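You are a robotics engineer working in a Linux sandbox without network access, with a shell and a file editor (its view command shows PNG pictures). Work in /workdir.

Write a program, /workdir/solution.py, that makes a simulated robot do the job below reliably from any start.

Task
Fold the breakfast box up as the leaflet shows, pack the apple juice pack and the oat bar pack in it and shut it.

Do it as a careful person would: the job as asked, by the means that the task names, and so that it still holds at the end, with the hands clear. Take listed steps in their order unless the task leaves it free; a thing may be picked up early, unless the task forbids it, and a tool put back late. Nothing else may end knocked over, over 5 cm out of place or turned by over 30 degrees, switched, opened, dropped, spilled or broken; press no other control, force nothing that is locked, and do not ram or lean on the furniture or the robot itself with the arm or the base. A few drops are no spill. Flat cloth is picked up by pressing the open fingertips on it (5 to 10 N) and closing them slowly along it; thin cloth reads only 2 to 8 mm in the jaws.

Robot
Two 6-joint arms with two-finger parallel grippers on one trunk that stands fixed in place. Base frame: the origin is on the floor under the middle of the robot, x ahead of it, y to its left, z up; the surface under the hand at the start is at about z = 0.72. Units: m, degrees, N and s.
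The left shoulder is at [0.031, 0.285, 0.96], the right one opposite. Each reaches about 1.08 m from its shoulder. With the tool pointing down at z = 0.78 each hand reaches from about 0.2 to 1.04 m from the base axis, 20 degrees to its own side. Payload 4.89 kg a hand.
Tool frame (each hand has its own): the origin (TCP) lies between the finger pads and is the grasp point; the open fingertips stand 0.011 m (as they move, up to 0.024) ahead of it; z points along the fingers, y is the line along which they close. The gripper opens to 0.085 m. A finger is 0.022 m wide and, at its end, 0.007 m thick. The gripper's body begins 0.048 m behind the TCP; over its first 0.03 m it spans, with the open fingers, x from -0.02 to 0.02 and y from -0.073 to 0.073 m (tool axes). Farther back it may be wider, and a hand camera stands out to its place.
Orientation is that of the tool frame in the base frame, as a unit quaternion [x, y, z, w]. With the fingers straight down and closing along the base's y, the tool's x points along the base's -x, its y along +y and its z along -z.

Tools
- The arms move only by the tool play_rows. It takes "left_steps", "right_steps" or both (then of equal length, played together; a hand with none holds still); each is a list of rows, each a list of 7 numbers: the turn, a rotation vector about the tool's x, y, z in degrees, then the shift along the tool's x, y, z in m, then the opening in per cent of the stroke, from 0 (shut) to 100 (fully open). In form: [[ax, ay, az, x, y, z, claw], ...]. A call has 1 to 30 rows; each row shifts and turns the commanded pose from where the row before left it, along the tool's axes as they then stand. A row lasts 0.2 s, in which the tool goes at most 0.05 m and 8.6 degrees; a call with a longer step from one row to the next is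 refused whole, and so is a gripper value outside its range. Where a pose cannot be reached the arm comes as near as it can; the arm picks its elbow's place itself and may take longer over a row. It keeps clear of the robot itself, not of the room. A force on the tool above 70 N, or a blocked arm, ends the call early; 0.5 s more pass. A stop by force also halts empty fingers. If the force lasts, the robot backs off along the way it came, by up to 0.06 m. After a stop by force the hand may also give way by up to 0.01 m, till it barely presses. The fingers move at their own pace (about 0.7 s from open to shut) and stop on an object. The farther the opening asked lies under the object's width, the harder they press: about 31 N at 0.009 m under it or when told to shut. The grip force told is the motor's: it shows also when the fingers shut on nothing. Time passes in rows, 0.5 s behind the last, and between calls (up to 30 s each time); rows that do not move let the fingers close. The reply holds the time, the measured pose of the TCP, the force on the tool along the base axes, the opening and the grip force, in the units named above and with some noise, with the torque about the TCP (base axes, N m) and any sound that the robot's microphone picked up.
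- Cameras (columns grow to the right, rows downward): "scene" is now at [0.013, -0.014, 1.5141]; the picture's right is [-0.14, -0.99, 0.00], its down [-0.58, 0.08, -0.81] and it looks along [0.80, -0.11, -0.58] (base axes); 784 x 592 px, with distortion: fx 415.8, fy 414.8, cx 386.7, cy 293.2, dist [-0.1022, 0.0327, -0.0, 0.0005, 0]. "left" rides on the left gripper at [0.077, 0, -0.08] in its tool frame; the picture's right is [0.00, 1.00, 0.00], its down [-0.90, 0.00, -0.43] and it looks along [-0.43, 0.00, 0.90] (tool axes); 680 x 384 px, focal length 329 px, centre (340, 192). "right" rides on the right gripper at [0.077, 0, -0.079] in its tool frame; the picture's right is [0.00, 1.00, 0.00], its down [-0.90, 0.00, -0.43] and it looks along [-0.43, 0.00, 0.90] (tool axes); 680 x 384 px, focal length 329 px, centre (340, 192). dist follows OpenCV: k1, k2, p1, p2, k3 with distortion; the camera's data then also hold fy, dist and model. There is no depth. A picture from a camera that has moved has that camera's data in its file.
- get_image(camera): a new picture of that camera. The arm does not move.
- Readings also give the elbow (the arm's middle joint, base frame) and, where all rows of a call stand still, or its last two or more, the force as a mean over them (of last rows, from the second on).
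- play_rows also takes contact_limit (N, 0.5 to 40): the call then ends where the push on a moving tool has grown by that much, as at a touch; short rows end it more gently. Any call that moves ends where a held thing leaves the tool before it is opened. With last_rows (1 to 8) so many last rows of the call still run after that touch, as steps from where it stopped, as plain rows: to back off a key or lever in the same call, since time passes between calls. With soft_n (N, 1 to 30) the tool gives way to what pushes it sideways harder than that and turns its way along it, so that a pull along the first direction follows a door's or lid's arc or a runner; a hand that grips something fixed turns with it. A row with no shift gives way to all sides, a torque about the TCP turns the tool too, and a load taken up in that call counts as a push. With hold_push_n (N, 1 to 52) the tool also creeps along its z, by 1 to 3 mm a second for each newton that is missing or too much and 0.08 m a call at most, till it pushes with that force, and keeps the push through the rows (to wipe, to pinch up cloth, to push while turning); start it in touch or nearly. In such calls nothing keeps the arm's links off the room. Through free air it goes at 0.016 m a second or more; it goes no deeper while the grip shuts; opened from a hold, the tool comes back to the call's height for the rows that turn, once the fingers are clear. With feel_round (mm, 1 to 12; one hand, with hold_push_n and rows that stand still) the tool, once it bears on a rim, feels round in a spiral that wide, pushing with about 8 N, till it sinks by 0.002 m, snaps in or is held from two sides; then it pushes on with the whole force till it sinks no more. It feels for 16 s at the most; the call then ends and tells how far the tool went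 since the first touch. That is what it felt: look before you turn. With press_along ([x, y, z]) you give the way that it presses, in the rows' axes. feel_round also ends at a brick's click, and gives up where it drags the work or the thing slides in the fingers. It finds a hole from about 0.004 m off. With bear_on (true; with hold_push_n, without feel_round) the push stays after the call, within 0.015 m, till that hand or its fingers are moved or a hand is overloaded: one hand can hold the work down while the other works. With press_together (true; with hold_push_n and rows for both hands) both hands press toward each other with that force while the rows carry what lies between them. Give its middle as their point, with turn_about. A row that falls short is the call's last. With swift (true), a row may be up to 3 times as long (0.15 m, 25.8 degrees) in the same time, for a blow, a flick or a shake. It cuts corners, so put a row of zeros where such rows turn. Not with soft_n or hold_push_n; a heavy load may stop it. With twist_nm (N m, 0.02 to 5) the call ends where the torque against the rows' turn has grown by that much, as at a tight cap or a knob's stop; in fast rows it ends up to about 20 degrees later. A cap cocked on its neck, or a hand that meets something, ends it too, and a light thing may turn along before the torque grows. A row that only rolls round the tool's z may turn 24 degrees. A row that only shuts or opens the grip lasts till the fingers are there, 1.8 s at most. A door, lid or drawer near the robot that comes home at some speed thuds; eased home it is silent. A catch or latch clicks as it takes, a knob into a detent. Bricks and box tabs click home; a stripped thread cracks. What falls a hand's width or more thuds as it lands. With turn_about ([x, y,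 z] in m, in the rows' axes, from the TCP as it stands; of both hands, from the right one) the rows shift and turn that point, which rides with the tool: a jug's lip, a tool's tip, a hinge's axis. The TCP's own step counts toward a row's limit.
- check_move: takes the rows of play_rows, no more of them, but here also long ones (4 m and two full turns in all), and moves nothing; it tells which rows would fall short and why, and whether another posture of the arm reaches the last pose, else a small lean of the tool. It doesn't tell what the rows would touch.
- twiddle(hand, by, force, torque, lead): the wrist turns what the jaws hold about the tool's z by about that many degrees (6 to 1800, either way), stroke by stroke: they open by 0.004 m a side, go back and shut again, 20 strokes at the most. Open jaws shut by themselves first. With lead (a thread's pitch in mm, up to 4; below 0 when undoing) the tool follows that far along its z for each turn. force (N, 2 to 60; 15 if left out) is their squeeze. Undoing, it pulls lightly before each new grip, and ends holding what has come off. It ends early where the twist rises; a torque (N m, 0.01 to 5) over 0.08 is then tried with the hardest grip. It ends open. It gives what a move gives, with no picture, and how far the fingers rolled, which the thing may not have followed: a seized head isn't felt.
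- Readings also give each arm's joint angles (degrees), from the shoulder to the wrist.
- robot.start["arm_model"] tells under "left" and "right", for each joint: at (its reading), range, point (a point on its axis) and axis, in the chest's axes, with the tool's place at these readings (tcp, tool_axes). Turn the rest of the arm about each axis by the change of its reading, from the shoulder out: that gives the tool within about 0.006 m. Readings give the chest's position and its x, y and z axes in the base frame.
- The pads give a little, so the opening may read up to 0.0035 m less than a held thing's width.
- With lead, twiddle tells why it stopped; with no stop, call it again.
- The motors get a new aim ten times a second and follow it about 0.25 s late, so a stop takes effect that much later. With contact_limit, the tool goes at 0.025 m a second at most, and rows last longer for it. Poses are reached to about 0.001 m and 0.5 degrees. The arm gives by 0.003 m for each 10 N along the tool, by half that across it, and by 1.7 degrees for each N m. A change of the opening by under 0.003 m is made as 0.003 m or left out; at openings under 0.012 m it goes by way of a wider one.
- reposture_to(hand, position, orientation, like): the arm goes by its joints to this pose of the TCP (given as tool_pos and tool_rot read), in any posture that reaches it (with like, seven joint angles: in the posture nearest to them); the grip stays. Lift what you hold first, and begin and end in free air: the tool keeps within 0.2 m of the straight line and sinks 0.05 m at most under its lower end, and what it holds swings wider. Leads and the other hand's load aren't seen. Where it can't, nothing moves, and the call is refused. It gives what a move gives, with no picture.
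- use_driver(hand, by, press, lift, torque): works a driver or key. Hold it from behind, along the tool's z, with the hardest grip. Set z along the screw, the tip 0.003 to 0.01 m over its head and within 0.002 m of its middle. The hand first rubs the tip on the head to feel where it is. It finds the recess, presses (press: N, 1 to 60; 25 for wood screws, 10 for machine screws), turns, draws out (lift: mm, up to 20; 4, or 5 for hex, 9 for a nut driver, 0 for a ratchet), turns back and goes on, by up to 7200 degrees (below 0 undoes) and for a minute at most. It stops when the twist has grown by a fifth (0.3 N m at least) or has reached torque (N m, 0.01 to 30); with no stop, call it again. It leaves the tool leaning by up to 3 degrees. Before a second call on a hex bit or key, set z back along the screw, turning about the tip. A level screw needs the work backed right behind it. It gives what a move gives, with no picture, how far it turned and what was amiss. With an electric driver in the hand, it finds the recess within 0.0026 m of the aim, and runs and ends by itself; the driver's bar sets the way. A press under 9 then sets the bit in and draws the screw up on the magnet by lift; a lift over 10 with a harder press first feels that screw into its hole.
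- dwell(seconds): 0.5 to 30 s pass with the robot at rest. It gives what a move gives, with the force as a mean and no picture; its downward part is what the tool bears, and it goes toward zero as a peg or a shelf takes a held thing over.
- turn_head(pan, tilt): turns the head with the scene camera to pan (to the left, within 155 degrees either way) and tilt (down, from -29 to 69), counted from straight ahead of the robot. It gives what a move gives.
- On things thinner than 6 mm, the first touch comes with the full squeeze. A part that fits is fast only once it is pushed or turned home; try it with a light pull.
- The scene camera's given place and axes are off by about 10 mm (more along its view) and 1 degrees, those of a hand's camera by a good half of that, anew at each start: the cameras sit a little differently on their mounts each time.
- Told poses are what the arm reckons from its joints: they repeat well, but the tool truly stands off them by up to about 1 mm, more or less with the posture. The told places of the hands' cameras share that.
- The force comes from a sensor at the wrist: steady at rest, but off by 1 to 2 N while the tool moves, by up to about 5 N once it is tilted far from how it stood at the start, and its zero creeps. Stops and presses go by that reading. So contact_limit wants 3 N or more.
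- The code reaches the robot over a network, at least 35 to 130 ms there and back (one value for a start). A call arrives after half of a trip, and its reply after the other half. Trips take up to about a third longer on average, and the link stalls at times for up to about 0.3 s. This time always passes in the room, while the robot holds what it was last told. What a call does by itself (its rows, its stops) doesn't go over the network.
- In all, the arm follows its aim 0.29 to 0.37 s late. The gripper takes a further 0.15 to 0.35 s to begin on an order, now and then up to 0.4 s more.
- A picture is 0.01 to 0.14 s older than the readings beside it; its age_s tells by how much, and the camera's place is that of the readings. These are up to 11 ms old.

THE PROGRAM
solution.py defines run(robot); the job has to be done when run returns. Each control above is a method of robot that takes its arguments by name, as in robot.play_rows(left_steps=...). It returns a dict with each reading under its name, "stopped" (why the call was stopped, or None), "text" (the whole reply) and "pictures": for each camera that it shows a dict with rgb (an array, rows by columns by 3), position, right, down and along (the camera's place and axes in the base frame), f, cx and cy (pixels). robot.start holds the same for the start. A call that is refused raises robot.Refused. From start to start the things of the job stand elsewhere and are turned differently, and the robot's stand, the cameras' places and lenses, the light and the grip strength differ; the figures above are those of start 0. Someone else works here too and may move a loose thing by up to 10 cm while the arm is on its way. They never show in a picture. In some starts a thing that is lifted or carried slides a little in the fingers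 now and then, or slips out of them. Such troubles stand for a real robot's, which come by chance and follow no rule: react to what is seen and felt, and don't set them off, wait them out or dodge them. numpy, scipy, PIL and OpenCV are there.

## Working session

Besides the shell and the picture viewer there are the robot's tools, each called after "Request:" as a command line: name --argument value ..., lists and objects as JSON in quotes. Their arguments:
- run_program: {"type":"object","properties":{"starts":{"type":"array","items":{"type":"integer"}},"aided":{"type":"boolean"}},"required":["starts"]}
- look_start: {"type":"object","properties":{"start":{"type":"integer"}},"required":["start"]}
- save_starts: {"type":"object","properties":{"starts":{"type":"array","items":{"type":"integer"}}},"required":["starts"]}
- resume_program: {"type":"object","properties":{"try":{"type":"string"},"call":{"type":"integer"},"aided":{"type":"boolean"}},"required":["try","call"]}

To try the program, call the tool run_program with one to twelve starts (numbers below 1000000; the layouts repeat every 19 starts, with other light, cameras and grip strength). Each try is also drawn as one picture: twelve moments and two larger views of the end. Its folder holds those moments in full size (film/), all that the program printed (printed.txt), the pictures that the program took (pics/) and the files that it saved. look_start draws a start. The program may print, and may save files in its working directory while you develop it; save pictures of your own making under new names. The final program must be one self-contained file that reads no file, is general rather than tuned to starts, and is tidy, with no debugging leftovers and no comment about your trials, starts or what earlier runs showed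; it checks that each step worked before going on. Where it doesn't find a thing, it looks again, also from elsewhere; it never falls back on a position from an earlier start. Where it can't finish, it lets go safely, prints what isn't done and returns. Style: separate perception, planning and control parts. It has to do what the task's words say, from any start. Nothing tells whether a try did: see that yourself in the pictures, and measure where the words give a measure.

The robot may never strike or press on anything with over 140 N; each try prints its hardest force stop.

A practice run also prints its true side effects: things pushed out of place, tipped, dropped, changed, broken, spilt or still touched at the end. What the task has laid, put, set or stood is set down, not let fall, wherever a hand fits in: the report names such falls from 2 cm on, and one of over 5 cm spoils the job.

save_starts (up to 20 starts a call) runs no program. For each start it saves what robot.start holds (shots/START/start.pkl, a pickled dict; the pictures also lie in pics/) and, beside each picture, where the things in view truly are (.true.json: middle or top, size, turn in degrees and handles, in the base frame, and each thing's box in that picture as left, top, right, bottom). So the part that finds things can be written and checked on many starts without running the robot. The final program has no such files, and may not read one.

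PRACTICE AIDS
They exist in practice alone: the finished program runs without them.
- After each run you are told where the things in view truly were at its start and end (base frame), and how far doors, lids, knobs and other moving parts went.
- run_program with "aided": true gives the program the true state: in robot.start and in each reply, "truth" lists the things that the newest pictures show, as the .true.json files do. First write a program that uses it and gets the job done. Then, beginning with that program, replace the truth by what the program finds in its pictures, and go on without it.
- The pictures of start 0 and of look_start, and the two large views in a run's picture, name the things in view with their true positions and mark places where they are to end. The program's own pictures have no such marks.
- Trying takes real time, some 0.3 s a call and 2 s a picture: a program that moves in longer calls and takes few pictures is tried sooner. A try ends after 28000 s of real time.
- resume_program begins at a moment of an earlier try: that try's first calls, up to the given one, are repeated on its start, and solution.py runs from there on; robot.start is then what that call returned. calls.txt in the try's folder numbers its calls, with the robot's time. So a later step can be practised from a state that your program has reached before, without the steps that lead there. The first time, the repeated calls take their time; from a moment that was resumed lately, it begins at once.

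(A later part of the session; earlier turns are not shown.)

```bash
cd /workdir; cat src/3_planning.py
```

```text
# ======================================================================================
# Planning: poses and paths of the hands, in the box's frame unless said otherwise
# ======================================================================================

ACROSS = np.array([[0., -1, 0], [-1, 0, 0], [0, 0, -1]])    # fingers down, closing along X
WALL_Y = 0.059                                               # creases of the front and back wall
SIDE_CREASE = vec(0.0932, CARD / 2)                          # (X, z) of a side wall's crease
SIDE_FACE = 0.0945                                           # X of a standing side wall's outside
DOUBLE_WALL = 0.0098                                         # thickness of a finished side wall
LID_HINGE = vec(0, WALL_Y, 0.0705)
LID_LENGTH = 0.1145
SHOULDER_AXIS = {'left': vec(0.06, 0.42), 'right': vec(0.06, -0.42)}
EASY_REACH = 0.885                                           # from that axis, with upright fingers
WRIST_LENGTH = 0.3


def lengthwise(camera_side):
    """Fingers down and closing along Y, with the hand's camera on the given side."""
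    return rz(90 * camera_side) @ ACROSS


def from_side(side, tilt):
    """Fingers down and closing along X, with the hand leaning out to the given side."""
    return ry(side * tilt) @ ACROSS


def tip_ahead(opening):
    return 0.0237 - 0.013 * (opening / STROKE) ** 2.5


def at_tip(point, rotation, opening=0.0, tool_point=None):
    """The pose that puts the middle between the fingertips, or a given tool point, at a point."""
    if tool_point is None:
        tool_point = (0, 0, tip_ahead(opening))
    return Pose(vec(*point) - rotation @ vec(*tool_point), rotation, opening)


def touching(point, push, rotation, opening=0.0, gap=0.0):
    """The pose whose foremost fingertip corner lies in the plane that is pushed at a point."""
    lead = (abs(push @ rotation[:, 0]) * PAD_HALF_WIDTH
            + abs(push @ rotation[:, 1]) * (opening / 2 + PAD_THICKNESS))
    return at_tip(vec(*point) - push * (lead + gap), rotation, opening)


def shifted(pose, shift, opening=None):
    return Pose(pose.position + shift, pose.rotation, pose.opening if opening is None else opening)


def backed(pose, distance):
    """Drawn back along the fingers."""
    return shifted(pose, -distance * pose.rotation[:, 2])


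def swung(pose, pivot, rotation):
    return Pose(pivot + rotation @ (pose.position - pivot), rotation @ pose.rotation, pose.opening)


def standby(side):
    """Beside the box and above it, with the camera on it."""
    return at_tip((side * 0.22, -0.01, 0.15), from_side(side, 30))


def parked(hand):
    """Clear of the table and of the scene camera's view of it (base frame)."""
    return Pose(vec(0.47, -SIDE[hand] * 0.38, 0.99), rz(-90) @ ACROSS, STROKE)


def way_to_park(hand, pose):
    """Straight up as far as the arm reaches, then over everything to the parking pose (base frame)."""
    outward = pose.position[:2] - SHOULDER_AXIS[hand]
    inward = outward * max(0, 1 - 0.85 / np.linalg.norm(outward))
    rise = max(0, parked(hand).position[2] - pose.position[2])
    return [shifted(pose, vec(0, 0, rise / 3)), shifted(pose, vec(*-inward, rise)), parked(hand)]


def survey_poses(hand, middle):
    """Views of the flat blank from which a hand's camera can be calibrated (base frame)."""
    side = SIDE[hand]
    here = Frame(min(middle[0], 0.78), np.clip(middle[1], -0.1, 0.1), -90)
    return [here.place(at_tip((side * 0.17, -0.12, 0.25), ACROSS, STROKE)),
            here.place(at_tip((side * 0.19, -0.09, 0.17), from_side(side, 25), STROKE)),
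            here.place(at_tip((side * 0.16, -0.06, 0.21), rz(side * 85) @ ACROSS, STROKE))]


def search_poses(x):
    """Views of the table for both hands, from high enough to clear the raised lid (base frame)."""
    for ahead, aside, yaw in ((0.08, 0.3, 0), (0.2, 0.3, 60), (0.1, 0.12, 0)):
        yield {hand: [Pose(vec(x + ahead, -side * aside, 1.01), rz(side * yaw - 90) @ ACROSS, STROKE)]
               for hand, side in SIDE.items()}


# ---- Holding the box down

def on_floor(spot, rotation, opening=0.0, height=0.0):
    """The lowest fingertip corner at a height over the table."""
    return touching((*spot, height), vec(0, 0, -1), rotation, opening)


Hold = namedtuple('Hold', 'spot rotation opening')

ROCKING_HOLD = Hold((-0.03, -0.029), lengthwise(-1), 0.0425)
BACK_WALL_HOLD = Hold((0.01, -0.019), rx(24) @ ACROSS, 0.051)
FRONT_WALL_HOLD = Hold((-0.025, 0.03), rx(3) @ from_side(-1, 22), 0.0)


def middle_hold(side):
    return Hold((side * 0.02, 0), ACROSS, 0.051)


def side_wall_hold(side):
    """Holds the floor on one side while the side wall opposite is folded."""
    return Hold((side * 0.04, 0.003), ry(side * 10) @ lengthwise(side), 0.0213)


def on_rim(side, height):
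    """Both fingertips on a side wall's outer top edge, clear of the lid's wing."""
    return at_tip((side * 0.099, -0.003, 0.0695 + height), ry(side * 28) @ lengthwise(side), 0.047)


# ---- Moving the box (base frame)

ROCKING_DEPTH = 0.037       # from the table's edge to the middle of the box, for the first two walls
FOLDING_DEPTH = 0.029       # the same for the side walls
DRAG_SPOTS = [(-0.13, 0.02), (0.13, 0.02), (-0.11, 0.19), (0.11, 0.19), (0, 0.2), (0, -0.09),
              (-0.11, -0.09), (0.11, -0.09)]


def front_wall_place(edge):
    """Far enough out for a hand to get between the robot's chest and the overhanging front wall."""
    return edge.moved(0, max(ROCKING_DEPTH, 0.489 - edge.x))


def packing_place(edge):
    """Wholly on the table, and far enough out for the hands to work from the robot's side."""
    return edge.moved(0, max(0.074, 0.536 - edge.x))


def drag_stage(start, goal):
    """As much of the way as the two hands can take in one go."""
    swing = abs(start.offset_to(goal)[1])
    return start.towards(goal, min(1, 42 / max(swing, 1)))


def drag_holds(start, goal, edge):
    """A spot of the blank for each hand: far apart, in reach and over the table all the way."""
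    ends = np.array([[frame.to_base((*spot, 0)) for spot in DRAG_SPOTS] for frame in (start, goal)])
    on_table = edge.to_local(ends)[..., 1].min(axis=0) > 0.02
    usable = {hand: np.flatnonzero(on_table & (np.linalg.norm(ends[..., :2] - axis, axis=2).max(axis=0) < 0.91))
              for hand, axis in SHOULDER_AXIS.items()}
    apart, left, right = max(((min(ends[:, i, 1] - ends[:, j, 1]), i, j)
                              for i in usable['left'] for j in usable['right']), default=(0, 0, 0))
    if apart < 0.19:
        raise Trouble('the blank offers no place for both hands')
    rotation = rz(-90 - start.towards(goal, 0.5).yaw) @ ACROSS
    return {'left': Hold(DRAG_SPOTS[left], rotation, 0.0), 'right': Hold(DRAG_SPOTS[right], rotation, 0.0)}


def slide_frames(start, goal):
    """Frames that lead the fingers; they go a little far, since the card lags behind them."""
    distance, swing = start.offset_to(goal)
    count = int(max(distance / 0.01, abs(swing) / 3)) + 2
    return [start.towards(goal, 1.12 * share) for share in np.arange(1, count + 1) / count]


# ---- Room for the work (base frame)

def grid(xs, ys, pitch=0.01):
    """Points on the table that fill an oblong."""
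    x, y = np.meshgrid(*(np.linspace(low, high, int((high - low) / pitch) + 2) for low, high in (xs, ys)))
    return np.column_stack([x.ravel(), y.ravel(), np.zeros(x.size)])


BLANK_AREA = np.vstack([grid((-0.235, 0.235), (-0.06, 0.06)), grid((-0.144, 0.144), (-0.127, 0.235)),
                        grid((-0.078, 0.078), (0.235, 0.304))])
HANDS_AREA = grid((-0.265, 0.265), (-0.03, 0.14))
LID_AREA = np.vstack([grid((-0.175, 0.175), (0, 0.15)), grid((-0.11, 0.11), (0.15, 0.19))])


def footprint(lying):
    return lying.frame.to_base(grid((-lying.pack.length / 2, lying.pack.length / 2),
                                    (-lying.width / 2, lying.width / 2)))


def work_area(blank, edge):
    """Where the blank slides along, where the hands come low, and where the raised lid bars a hand."""
    station = edge.moved(0, ROCKING_DEPTH)
    swept = [blank.towards(station, share).to_base(BLANK_AREA) for share in np.linspace(0.1, 1, 12)]
    return cKDTree(np.vstack([*swept, edge.moved(0, FOLDING_DEPTH).to_base(HANDS_AREA),
                              packing_place(edge).to_base(LID_AREA)]))


def clearance(lying, area):
    return area.query(footprint(lying))[0].min()


def best_station(edge, clutter):
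    """The place along the edge, near the robot's middle, that leaves the hands the most room."""
    def crowding(station):
        room = station.to_base(grid((-0.29, 0.29), (0.02, 0.2)))
        return np.count_nonzero(clutter.query(room)[0] < 0.004) // 6

    return min((edge.moved(shift, 0) for shift in (0, 0.02, -0.02, 0.04, -0.04, 0.06, -0.06)), key=crowding)


def spare_place(lying, edge, area, clutter):
    """A free place nearby for a pack that is in the way."""
    def cost(place):
        lack = max(0.03 - clearance(place, area), 0.05 - clearance(place, clutter), 0)
        return lack + 0.05 * lying.frame.offset_to(place.frame)[0]

    side = np.sign(edge.to_local(lying.frame.origin)[0])
    spots = edge.to_base(grid((0.16, 0.44), (0.08, 0.44), 0.015) * (side, 1, 1))
    place = min((lying.at(Frame(x, y, lying.frame.yaw)) for x, y, _ in spots), key=cost)
    if clearance(place, area) < 0.005 or clearance(place, clutter) < 0.025:
        raise Trouble(f'there is no free place for the {lying.pack.name}')
    return place.frame


# ---- Front and back wall

def wall_point(end, angle, radius, off=CARD / 2):
    """(Y, z) of a point off the outside of the front (-1) or back (1) wall."""
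    y, z = vec(WALL_Y, CARD / 2) + radius * unit(angle) - off * unit(angle + 90)
    return end * y, z


def wall_push(end, angle, radius, x, rotation):
    across, up = unit(angle + 90)
    return touching((x, *wall_point(end, angle, radius)), vec(0, end * across, up), rotation)


def wall_angle_at(end, pose):
    """How far the shut fingers of a pose hold the front or back wall folded."""
    corners = np.array([(x, y, tip_ahead(0)) for x in (-PAD_HALF_WIDTH, PAD_HALF_WIDTH)
                        for y in (-PAD_THICKNESS, PAD_THICKNESS)]) @ pose.rotation.T + pose.position
    out, up = end * corners[:, 1] - WALL_Y, corners[:, 2] - CARD / 2
    return np.degrees(np.arctan2(up, out) + np.arcsin(CARD / 2 / np.hypot(out, up))).max()


UNDER_LID = rz(8) @ from_side(1, 55)
WAY_TO_FLAP = [at_tip((0.13, 0.1, 0.12), ACROSS), at_tip((0.12, 0.262, 0.055), from_side(1, 55))]
UNDER_FLAP = at_tip((0.06, 0.246, 0.05), from_side(1, 55))
BEFORE_WALL = ry(10) @ rx(35) @ ACROSS


def behind_wall(side):
    return rx(-38) @ from_side(side, 25)


def under_lid(angle):
    """Carries the lid, and with it the back wall, at an angle."""
    cos, sin = unit(angle)
    return at_tip((0.063, *wall_point(1, angle, 0.19, CARD / 2 + 0.011 * sin + 0.026 * cos)), UNDER_LID)


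def back_wall_pose(angle):
    return wall_push(1, angle, 0.052, 0.02, behind_wall(1))


def back_wall_raising():
    """Lifts the lid upright, slides down behind it and pushes the back wall over."""
    return ([under_lid(angle) for angle in (50, 60, 70, 80)]
            + [wall_push(1, 88, 0.15, 0.07, UNDER_LID),
               wall_push(1, 90, 0.11, 0.07, rx(-22) @ UNDER_LID),
               wall_push(1, 92, 0.06, 0.07, rx(-40) @ from_side(1, 55)),
               wall_push(1, 100, 0.052, 0.05, behind_wall(1))]
            + [back_wall_pose(angle) for angle in (110, 120, 130, 138, 145, 150, 155)])


def back_wall_leaving():
    return ([back_wall_pose(angle) for angle in (160, 145, 130, 115, 100, 85, 75)]
            + [at_tip((0.06, 0.14, 0.06), behind_wall(1)), at_tip((0.17, 0.16, 0.08), behind_wall(1)),
               at_tip((0.22, 0.06, 0.15), from_side(1, 30)), standby(1)])


def front_wall_pose(angle):
    """Below 55 degrees the finger's side carries the wall's edge; above, its tip pushes."""
    if angle < 55:
        edge = vec(0.03, *wall_point(-1, angle, 0.0683))
        return at_tip(edge + BEFORE_WALL @ vec(0.012, 0, 0.017), BEFORE_WALL)
    return wall_push(-1, angle, 0.051, 0.03, BEFORE_WALL)


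def front_wall_raising():
    first = front_wall_pose(0)
    return ([at_tip((0.06, -0.15, 0.06), BEFORE_WALL),
             shifted(first, BEFORE_WALL @ vec(0.006, 0, -0.04)), shifted(first, BEFORE_WALL @ vec(0.006, 0, 0))]
            + [front_wall_pose(angle) for angle in range(0, 151, 10)])


def front_wall_leaving():
    return ([front_wall_pose(angle) for angle in (160, 145, 130, 115, 100, 85)]
            + [at_tip((0.04, -0.09, 0.1), BEFORE_WALL), at_tip((0.18, -0.05, 0.11), from_side(1, 30)),
               standby(1)])


def wall_righting(side, end, angle=91):
    """The way to the outside of the front or back wall, and the pose that holds it upright."""
    if end > 0:
        rotation = behind_wall(side)
        way = [at_tip((side * 0.2, 0.06, 0.06), from_side(side, 50)),
               at_tip((side * 0.19, 0.14, 0.05), rx(-19) @ from_side(side, 45)),
               at_tip((side * 0.12, 0.13, 0.05), rotation), at_tip((side * 0.06, 0.1, 0.052), rotation),
               wall_push(1, 78, 0.052, side * 0.06, rotation)]
        return way, wall_push(1, angle, 0.052, side * 0.06, rotation)
    rotation = from_side(side, 42)
    way = [at_tip((side * x, y, z), rotation) for x, y, z in
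           ((0.135, -0.06, 0.055), (0.125, -0.09, 0.055), (0.075, -0.09, 0.052), (0.075, -0.08, 0.052))]
    return way, wall_push(-1, angle, 0.051, side * 0.075, rotation)


# ---- Ears

def ear_pose(side, end, angle):
    rotation = from_side(side, np.interp(angle, [10, 60], [58, 50]) if end > 0 else 42)
    cos, sin = unit(angle)
    if angle < 0:
        return at_tip((side * 0.128, end * (0.0735 - 0.054 * sin), 0.026), rotation)
    hinge = vec(side * 0.0899, end * (WALL_Y + 0.001), np.interp(angle, [10, 60], [0.026, 0.022]))
    return touching(hinge + 0.04 * vec(side * cos, -end * sin, 0), vec(-side * sin, -end * cos, 0),
                    rotation, gap=CARD / 2)


def ear_folding(side, end):
    rotation = ear_pose(side, end, -55).rotation
    angles = (-55, -30, -15, 0, 10, 20, 35, 50, 65, 80, 95, 110, 122, 134, 153)
    return ([at_tip((side * 0.19, end * 0.04, 0.06), rotation),
             at_tip((side * 0.175, end * 0.118, 0.055), rotation)]
            + [ear_pose(side, end, angle) for angle in angles])


def ear_leaving(side, end):
    return ([ear_pose(side, end, angle) for angle in (130, 110, 90, 70)]
            + [at_tip((side * 0.17, end * 0.03, 0.05), from_side(side, 50))])


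# ---- Side walls

def under_side(side):
    return rz(-side * 4) @ from_side(side, 55)


def side_wall_dive(side):
    """Round the table's edge to below the overhanging corner of the side panel."""
    return [at_tip((side * x, -0.056, z), under_side(side))
            for x, z in ((0.27, 0.04), (0.262, 0.02), (0.256, -0.012), (0.222, -0.029))]


def two_tips(side, inner, outer, y=-0.005, lean=0):
    """One fingertip at each of two (X, z) points."""
    span = inner - outer
    x, z = (inner + outer) / 2
    rotation = ry(side * heading((-span[0], span[1]))) @ rx(lean) @ ACROSS
    return at_tip((side * x, y, z + PAD_HALF_WIDTH * unit(lean)[1]), rotation,
                  min(np.linalg.norm(span), STROKE))


def side_wall_lifting(side):
    """Lifts the side panel by its corner, then spreads the fingers along it."""
    def carrying(angle, radius, y, rotation):
        x, z = SIDE_CREASE + radius * unit(angle) - 0.007 * unit(angle + 90)
        return at_tip((side * x, y, z), rotation)

    return ([carrying(angle, 0.128, -0.054, under_side(side)) for angle in (-5, 5, 15, 25, 35, 45)]
            + [carrying(55, 0.124, -0.005, from_side(side, 55))]
            + [side_wall_raised(side, 55 + k, 0.012 * k) for k in range(1, 7)])


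def side_wall_raised(side, angle, spread=0.072):
    inner = SIDE_CREASE + 0.124 * unit(angle) - 0.004 * unit(angle + 90)
    return two_tips(side, inner, inner - spread * unit(122))


def side_wall_rolled(side, angle):
    """One finger backs the outer wall while the other rolls the inner wall over the ears."""
    crease = vec(SIDE_CREASE[0], 0.0706) + 0.0068 * unit(90 + min(0.8 * angle, 95))
    radius = np.interp(angle, [100, 150], [0.048, 0.056])
    inner = crease + radius * unit(90 + angle) - CARD / 2 * unit(180 + angle)
    y = np.interp(angle, [115, 150], [-0.003, 0.015])
    if angle < 45:
        return two_tips(side, inner, inner - 0.072 * unit(122), y)
    height = np.interp(angle, [45, 70, 90, 120, 145], [0.05, 0.045, 0.042, 0.034, 0.023])
    return two_tips(side, inner, vec(SIDE_FACE, inner[1] if angle > 145 else height), y,
                    np.interp(angle, [115, 150], [0, 24]))


def side_wall_rolling(side):
    return [side_wall_rolled(side, angle) for angle in
            (10, 20, 30, 45, 52, 60, 68, 76, 84, 92, 100, 108, 114, 120, 126, 132, 138, 144, 150, 155)]


def astride_side_wall(side, width, height):
    return at_tip((side * (SIDE_FACE - width / 2), 0.015, height), rx(24) @ ACROSS, width)


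def side_wall_closing(side):
    return [astride_side_wall(side, width, height) for width, height in
            ((0.029, 0.0225), (0.025, 0.023), (0.021, 0.0235), (0.017, 0.0245), (0.0135, 0.0255))]


def side_wall_pinch(side, height, opening):
    return astride_side_wall(side, DOUBLE_WALL, height)._replace(opening=opening)


# ---- Packs

SQUEEZES = np.arange(-0.0016, 0.003, 0.0005)                # how far under a pack's width the fingers go
LEAST_SQUEEZE = 0.0007                                      # a lighter grip lets the pack swing

Place = namedtuple('Place', 'point lean')                   # of a pack's underside, and of the hand toward -Y

BAR_PLACE = Place((0, 0, CARD), 0)
JUICE_PLACE = Place((0, -0.016, CARD), -7)
OVER_BOX = (0, -0.015, 0.095)
BEFORE_BAR = -0.035                                         # Y of the fingers that push the bar


class Grip:
    """How a hand takes a pack by its long sides."""

    def __init__(self, hand, lying):
        self.hand, self.lying = hand, lying
        easiest = 180 + SIDE[hand] * 45
        self.frame = Frame(lying.frame.x, lying.frame.y, easiest + wrap(lying.frame.yaw - easiest, 180))
        outward = self.frame.origin[:2] - SHOULDER_AXIS[hand]
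        distance = np.linalg.norm(outward)
        lean = turn((outward[1] / distance, -outward[0] / distance, 0),
                    np.degrees(max(0, distance - EASY_REACH) / WRIST_LENGTH))
        self.rotation = self.frame.rotation.T @ lean @ self.frame.rotation @ lengthwise(1)
        self.wide, self.loose, self.shut = lying.width + vec(0.026, 0.005, -0.001)
        depth = min(0.013, lying.height - 0.006)
        self.middle = vec(0, 0, tip_ahead(self.shut) + lying.height / 2 - depth)

    def pose(self, height, opening):
        """At a height over the place where the pack lies (base frame)."""
        return self.frame.place(at_tip((0, 0, self.lying.height / 2 + height), self.rotation, opening,
                                       self.middle))

    def sunk(self, pose):
        """Straight below a pose, with the pack on the table (base frame)."""
        return shifted(pose, vec(0, 0, self.pose(0, 0).position[2] - pose.position[2]))

    def carrying(self, point, yaw=0.0, lean=0.0):
        """The pose that holds the pack level, with the middle of its underside at a point."""
        pitch = heading((self.rotation[0, 0], -self.rotation[2, 0]))
        rotation = rx(lean) @ rz(yaw) @ ry(pitch) @ lengthwise(1)
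        lift = self.lying.height / 2 + self.lying.width / 2 * abs(unit(lean)[1])
        return at_tip(vec(*point) + (0, 0, lift), rotation, self.shut, self.middle)


def lies_in(lying, box):
    return bool(np.all(abs(box.frame.to_local(footprint(lying))[:, :2]) < (0.092, 0.064)))


def front_of(lying, box):
    return box.frame.to_local(footprint(lying))[:, 1].min()


def juice_place(bar, box):
    """On the floor before the bar, or on the bar if that has not come to the back wall."""
    if front_of(bar, box) > JUICE_PLACE.point[1] + JUICE.width / 2 + 0.002:
        return JUICE_PLACE
    x, y, _ = box.frame.to_local(bar.frame.origin)
    return Place((np.clip(x, -0.03, 0.03), np.clip(y, -0.012, 0.012), CARD + bar.height), 0)


def way_into_box(grip, box, lean):
    """From where the pack lay, round the raised lid, to over its place in the box."""
    side = SIDE[grip.hand]
    start = box.frame.to_local(grip.frame.origin)
    yaw = 90 - side * 90
    way = []
    if start[1] > -0.01:
        way += [grip.carrying((side * 0.26, start[1], 0.05), grip.frame.yaw - box.frame.yaw),
                grip.carrying((side * 0.25, -0.02, 0.09), yaw)]
    return way + [grip.carrying((side * 0.15, -0.02, 0.095), yaw), grip.carrying(OVER_BOX, yaw, lean)]


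def bar_pusher(y, height):
    return at_tip((0, y, height), ACROSS)


# ---- Lid

def on_lid(lid, pose):
    """Takes a pose from the frame of the upright lid, with its origin in the hinge, to the box's."""
    return Pose(LID_HINGE + rx(lid) @ pose.position, rx(lid) @ pose.rotation, pose.opening)


def lid_pinch(side, lid, opening, back=0.0):
    """On the lid's top corner, across the flap's crease."""
    rotation = ry(side * 42) @ lengthwise(side)
    return on_lid(lid, at_tip((side * 0.054, 0, 0.103), rotation, opening, (0, 0, tip_ahead(0) + back)))


def beside(pose, side):
    return shifted(pose, vec(side * 0.05, 0, 0))


def wing_pose(side, lid, angle):
    cos, sin = unit(angle)
    point = vec(side * 0.082, 0, 0.068) + 0.043 * vec(side * cos, -sin, 0)
    return on_lid(lid, touching(point, vec(-side * sin, -cos, 0), from_side(side, 62), gap=CARD / 2))


def beside_wing(side, lid, x, y, z):
    return on_lid(lid, at_tip((side * x, y, z), from_side(side, 62)))


def wing_approach(side, lid):
    return [beside_wing(side, lid, 0.2, 0, 0.1), beside_wing(side, lid, 0.19, 0.035, 0.085)]


def wing_folding(side, lid):
    return ([beside_wing(side, lid, 0.125, 0.03, 0.068)]
            + [wing_pose(side, lid, angle) for angle in (*range(0, 136, 15), 146, 156)])


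def wing_leaving(side, lid):
    return ([wing_pose(side, lid, angle) for angle in (140, 120, 100, 80, 60)]
            + [beside_wing(side, lid, 0.2, -0.04, 0.1)])


FLAP_FOLD = 92      # the flap stays short of a right angle, so that its spring keeps the lid shut


def flap_pinch(lid, flap, opening, back=0.0):
    flat = at_tip((0.033, 0, 0.032), ry(46) @ lengthwise(1), opening, (0, 0, tip_ahead(0) + back))
    return on_lid(lid, shifted(swung(flat, np.zeros(3), rx(flap)), vec(0, 0, LID_LENGTH)))


def lid_point(lid, from_ridge):
    """(Y, z) on the lid's outside, at a distance from the flap's crease."""
    return LID_HINGE[1:] + (LID_LENGTH - from_ridge) * unit(90 + lid) + CARD / 2 * unit(lid)


def flap_point(lid, flap, from_ridge):
    ridge = LID_HINGE[1:] + LID_LENGTH * unit(90 + lid)
    return ridge + from_ridge * unit(90 + lid + flap) + CARD / 2 * unit(lid + flap)


def over_ridge(back_tip, tilt, opening):
    """The right hand astride the flap's crease, placed by the corner of its back fingertip."""
    return at_tip((0, *(back_tip - opening / 2 * unit(tilt))), rx(tilt) @ ry(40) @ lengthwise(1), opening,
                  (PAD_HALF_WIDTH, 0, tip_ahead(opening)))


def behind_ridge(lid, offset=(0, 0)):
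    """The back finger stays near the ridge until the flap has swung under the front finger."""
    back_tip = lid_point(lid, np.interp(lid, [14, 36], [0.009, 0.036])) + offset
    return over_ridge(back_tip, np.interp(lid, [36, 38, 60], [-46, -42, -20]), 0.078 if lid > 37 else STROKE)


def lid_approach(lid):
    return [over_ridge(vec(0.1, 0.26), -10, STROKE), behind_ridge(lid, (0.015, 0.03)),
            behind_ridge(lid, (0.012, -0.002))]


def lid_lowering(lid):
    return [behind_ridge(angle) for angle in (lid, -21, -10, 2, 14, 22, 30, 36, 38) if angle >= lid]


def flap_tucking(start):
    """The fingers bend the flap past a right angle and lead its edge in behind the front wall."""
    def astride(lid, flap):
        back_tip = lid_point(lid, 0.036)
        span = back_tip - flap_point(lid, flap, np.interp(flap, [75, 103], [0.036, 0.034]))
        return over_ridge(back_tip, heading(span), round(np.linalg.norm(span), 4))

    return [astride(max(lid, start), flap) for lid, flap in
            ((40, 60), (41, 75), (42, 90), (44, 103), (47, 114), (52, 115), (57, 115), (62, 114), (66, 110))]


def lid_pressing():
    return [over_ridge(lid_point(angle, 0.036), tilt, opening) for angle, tilt, opening in
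            ((68, 4, 0.062), (72, -4, 0.066), (78, -12, 0.066), (85, -12, 0.066), (91.5, -10, 0.066))]
```

```bash
cd /workdir; cat src/4_control.py; cat dev/resume.py; cat dev/build.sh; cat dev/ed.py
```

```text
# ======================================================================================
# Control
# ======================================================================================

class Arms:
    """Turns paths of poses in the base frame into the robot's rows."""

    LOADED = 6          # N; a hand that bears more stands off its aim
    GIVE = 0.0003       # by so much for each N
    LEEWAY = 0.025      # an arm may fall this much short of a pose on its way

    def __init__(self, robot):
        self.robot = robot
        self.reading = robot.start
        self.aim = {hand: self.measured(hand)._replace(opening=STROKE) for hand in HANDS}
        self.clicks = 0

    def measured(self, hand):
        return Pose(vec(*self.reading[f'{hand}_tool_pos']),
                    Rotation.from_quat(self.reading[f'{hand}_tool_rot']).as_matrix(),
                    self.reading[f'{hand}_width'])

    def force(self, hand):
        return np.linalg.norm(self.reading[f'{hand}_wrist_force'])

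    def grip_force(self, hand, readings=3):
        """The mean of several readings, since a light grip is hardly above their noise."""
        total = self.reading[f'{hand}_gripper_force']
        for _ in range(readings - 1):
            self.wait(0.5)
            total += self.reading[f'{hand}_gripper_force']
        return total / readings

    def move(self, hand, *poses, **options):
        return self.move_both({hand: poses}, **options)

    def move_both(self, paths, step=0.04, swing=8, settle=0, **options):
        """Follows straight lines through the poses; tells whether it got there without a touch."""
        queue = {hand: self._divide(self.aim[hand], poses, step, swing) for hand, poses in paths.items()}
        while any(queue.values()):
            count = max(map(len, queue.values())) + settle
            settle = 0
            queue = {hand: poses + poses[-1:] * (count - len(poses)) for hand, poses in queue.items()}
            done = self._play({hand: poses[:30] for hand, poses in queue.items()}, options)
            if done is None:
                return False
            queue = {hand: self._divide(self.aim[hand], poses[done:done + 1], 0.045, 8.4) + poses[done + 1:]
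                     for hand, poses in queue.items()}
        return True

    def press(self, hand, force, rows=4):
        """Presses down with a force, which stays until that hand moves again."""
        aim = self.aim[hand]
        self._play({hand: [aim] * rows}, dict(hold_push_n=force, bear_on=True,
                                              press_along=(-aim.rotation[2]).tolist()))

    def push_down(self, hand, force):
        """Lowers the aim, in ever shorter steps, until the hand pushes with a force."""
        for _ in range(9):
            lack = force - self.force(hand)
            if lack < 4:
                return
            self.rise(hand, -self.GIVE * lack, step=0.003)

    def rise(self, hand, height, opening=None, **options):
        self.move(hand, shifted(self.aim[hand], vec(0, 0, height), opening), **options)

    def relax(self, hand):
        """Takes the load off a hand without moving it."""
        self.move(hand, self.measured(hand)._replace(opening=self.aim[hand].opening), step=0.005)

    def set_opening(self, hand, opening):
        self.move(hand, self.aim[hand]._replace(opening=opening), settle=3)

    def wait(self, seconds):
        self.reading = self.robot.dwell(seconds=seconds)

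    @staticmethod
    def _divide(start, poses, step, swing):
        rows = []
        for pose in poses:
            shift = pose.position - start.position
            spin = Rotation.from_matrix(start.rotation.T @ pose.rotation).as_rotvec()
            count = max(1, int(np.ceil(max(np.linalg.norm(shift) / step,
                                           np.degrees(np.linalg.norm(spin)) / swing))))
            rows += [Pose(start.position + shift * share,
                          start.rotation @ Rotation.from_rotvec(spin * share).as_matrix(), pose.opening)
                     for share in np.arange(1, count + 1) / count]
            start = pose
        return rows

    def _rows(self, hand, poses):
        rows, last = [], self.aim[hand]
        for pose in poses:
            spin = Rotation.from_matrix(last.rotation.T @ pose.rotation).as_rotvec(degrees=True)
            shift = last.rotation.T @ (pose.position - last.position)
            rows.append([*spin.tolist(), *shift.tolist(), float(np.clip(pose.opening / STROKE * 100, 0, 100))])
            last = pose
        return rows

    def _play(self, paths, options):
        """Plays one call; gives the number of rows that were done, or None after a touch."""
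        steps = {f'{hand}_steps': self._rows(hand, poses) for hand, poses in paths.items()}
        self.reading = self.robot.play_rows(**steps, **options)
        self.clicks += str(self.reading.get('heard')).count('click')
        stopped = self.reading['stopped'] or ''
        short = re.search(r'row (\d+).*short by ([\d.]+) m', self.reading['text'])
        row = re.search(r'row (\d+)', stopped) or short
        done = int(row.group(1)) if row else len(next(iter(paths.values())))
        for hand, poses in paths.items():
            self.aim[hand] = poses[min(done, len(poses)) - 1]
            if stopped or short or 'hold_push_n' in options or self.force(hand) < self.LOADED:
                self.aim[hand] = self.measured(hand)._replace(opening=self.aim[hand].opening)
        if 'held thing left' in stopped:
            return done - 1
        if 'contact_limit' in options and 'as was asked' in stopped:
            return None
        if stopped or short and float(short.group(2)) > self.LEEWAY:
            raise Trouble(stopped or 'an arm could not reach its pose')
        return done
"""resume.py RUN TIME < code : builds solution.py that restores the job at the play_rows/dwell call ending at TIME; prints the call number."""
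import sys,pickle,base64,subprocess,textwrap
run,t=sys.argv[1],float(sys.argv[2]); S=[]
f=open(f'/workdir/runs/{run}/states.pkl','rb')
while True:
    try: S.append(pickle.load(f))
    except EOFError: break
s=min(S,key=lambda s:abs(s['t']-t))
calls=[l.split() for l in open(f'/workdir/runs/{run}/calls.txt')]
c=min((c for c in calls if c[3] in('play_rows','dwell')),key=lambda c:abs(float(c[1])-s['t']))
code=sys.stdin.read(); pre,_,code=code.rpartition('#---\n')
open('/workdir/tmp/x.py','w').write(f"\n{pre}\ndef run(robot):\n    job=restore(robot,{base64.b64encode(pickle.dumps(s))!r})\n"+textwrap.indent(code,'    '))
subprocess.run(['bash','/workdir/dev/build.sh','logged','/workdir/tmp/x.py']); print('call',*c,s['t'])
#!/bin/bash
# build.sh oracle|logged|final
cd /workdir
case $1 in
 oracle) cat src/1_geometry.py src/3_planning.py src/4_control.py src/5_job.py dev/oracle.py dev/logging_tail.py $2 > solution.py;;
 logged) cat src/[1-5]_*.py dev/spy.py dev/logging_tail.py $2 > solution.py;;
 final) cat src/[1-5]_*.py > solution.py;;
esac
python3 -m py_compile solution.py
def sub(f,a,b):
    f=f if '/' in f else {'G':'/workdir/src/1_geometry.py','V':'/workdir/src/2_perception.py','P':'/workdir/src/3_planning.py','C':'/workdir/src/4_control.py','J':'/workdir/src/5_job.py'}[f]
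    s=open(f).read(); assert s.count(a)==1,(f,s.count(a),a); open(f,'w').write(s.replace(a,b))
```

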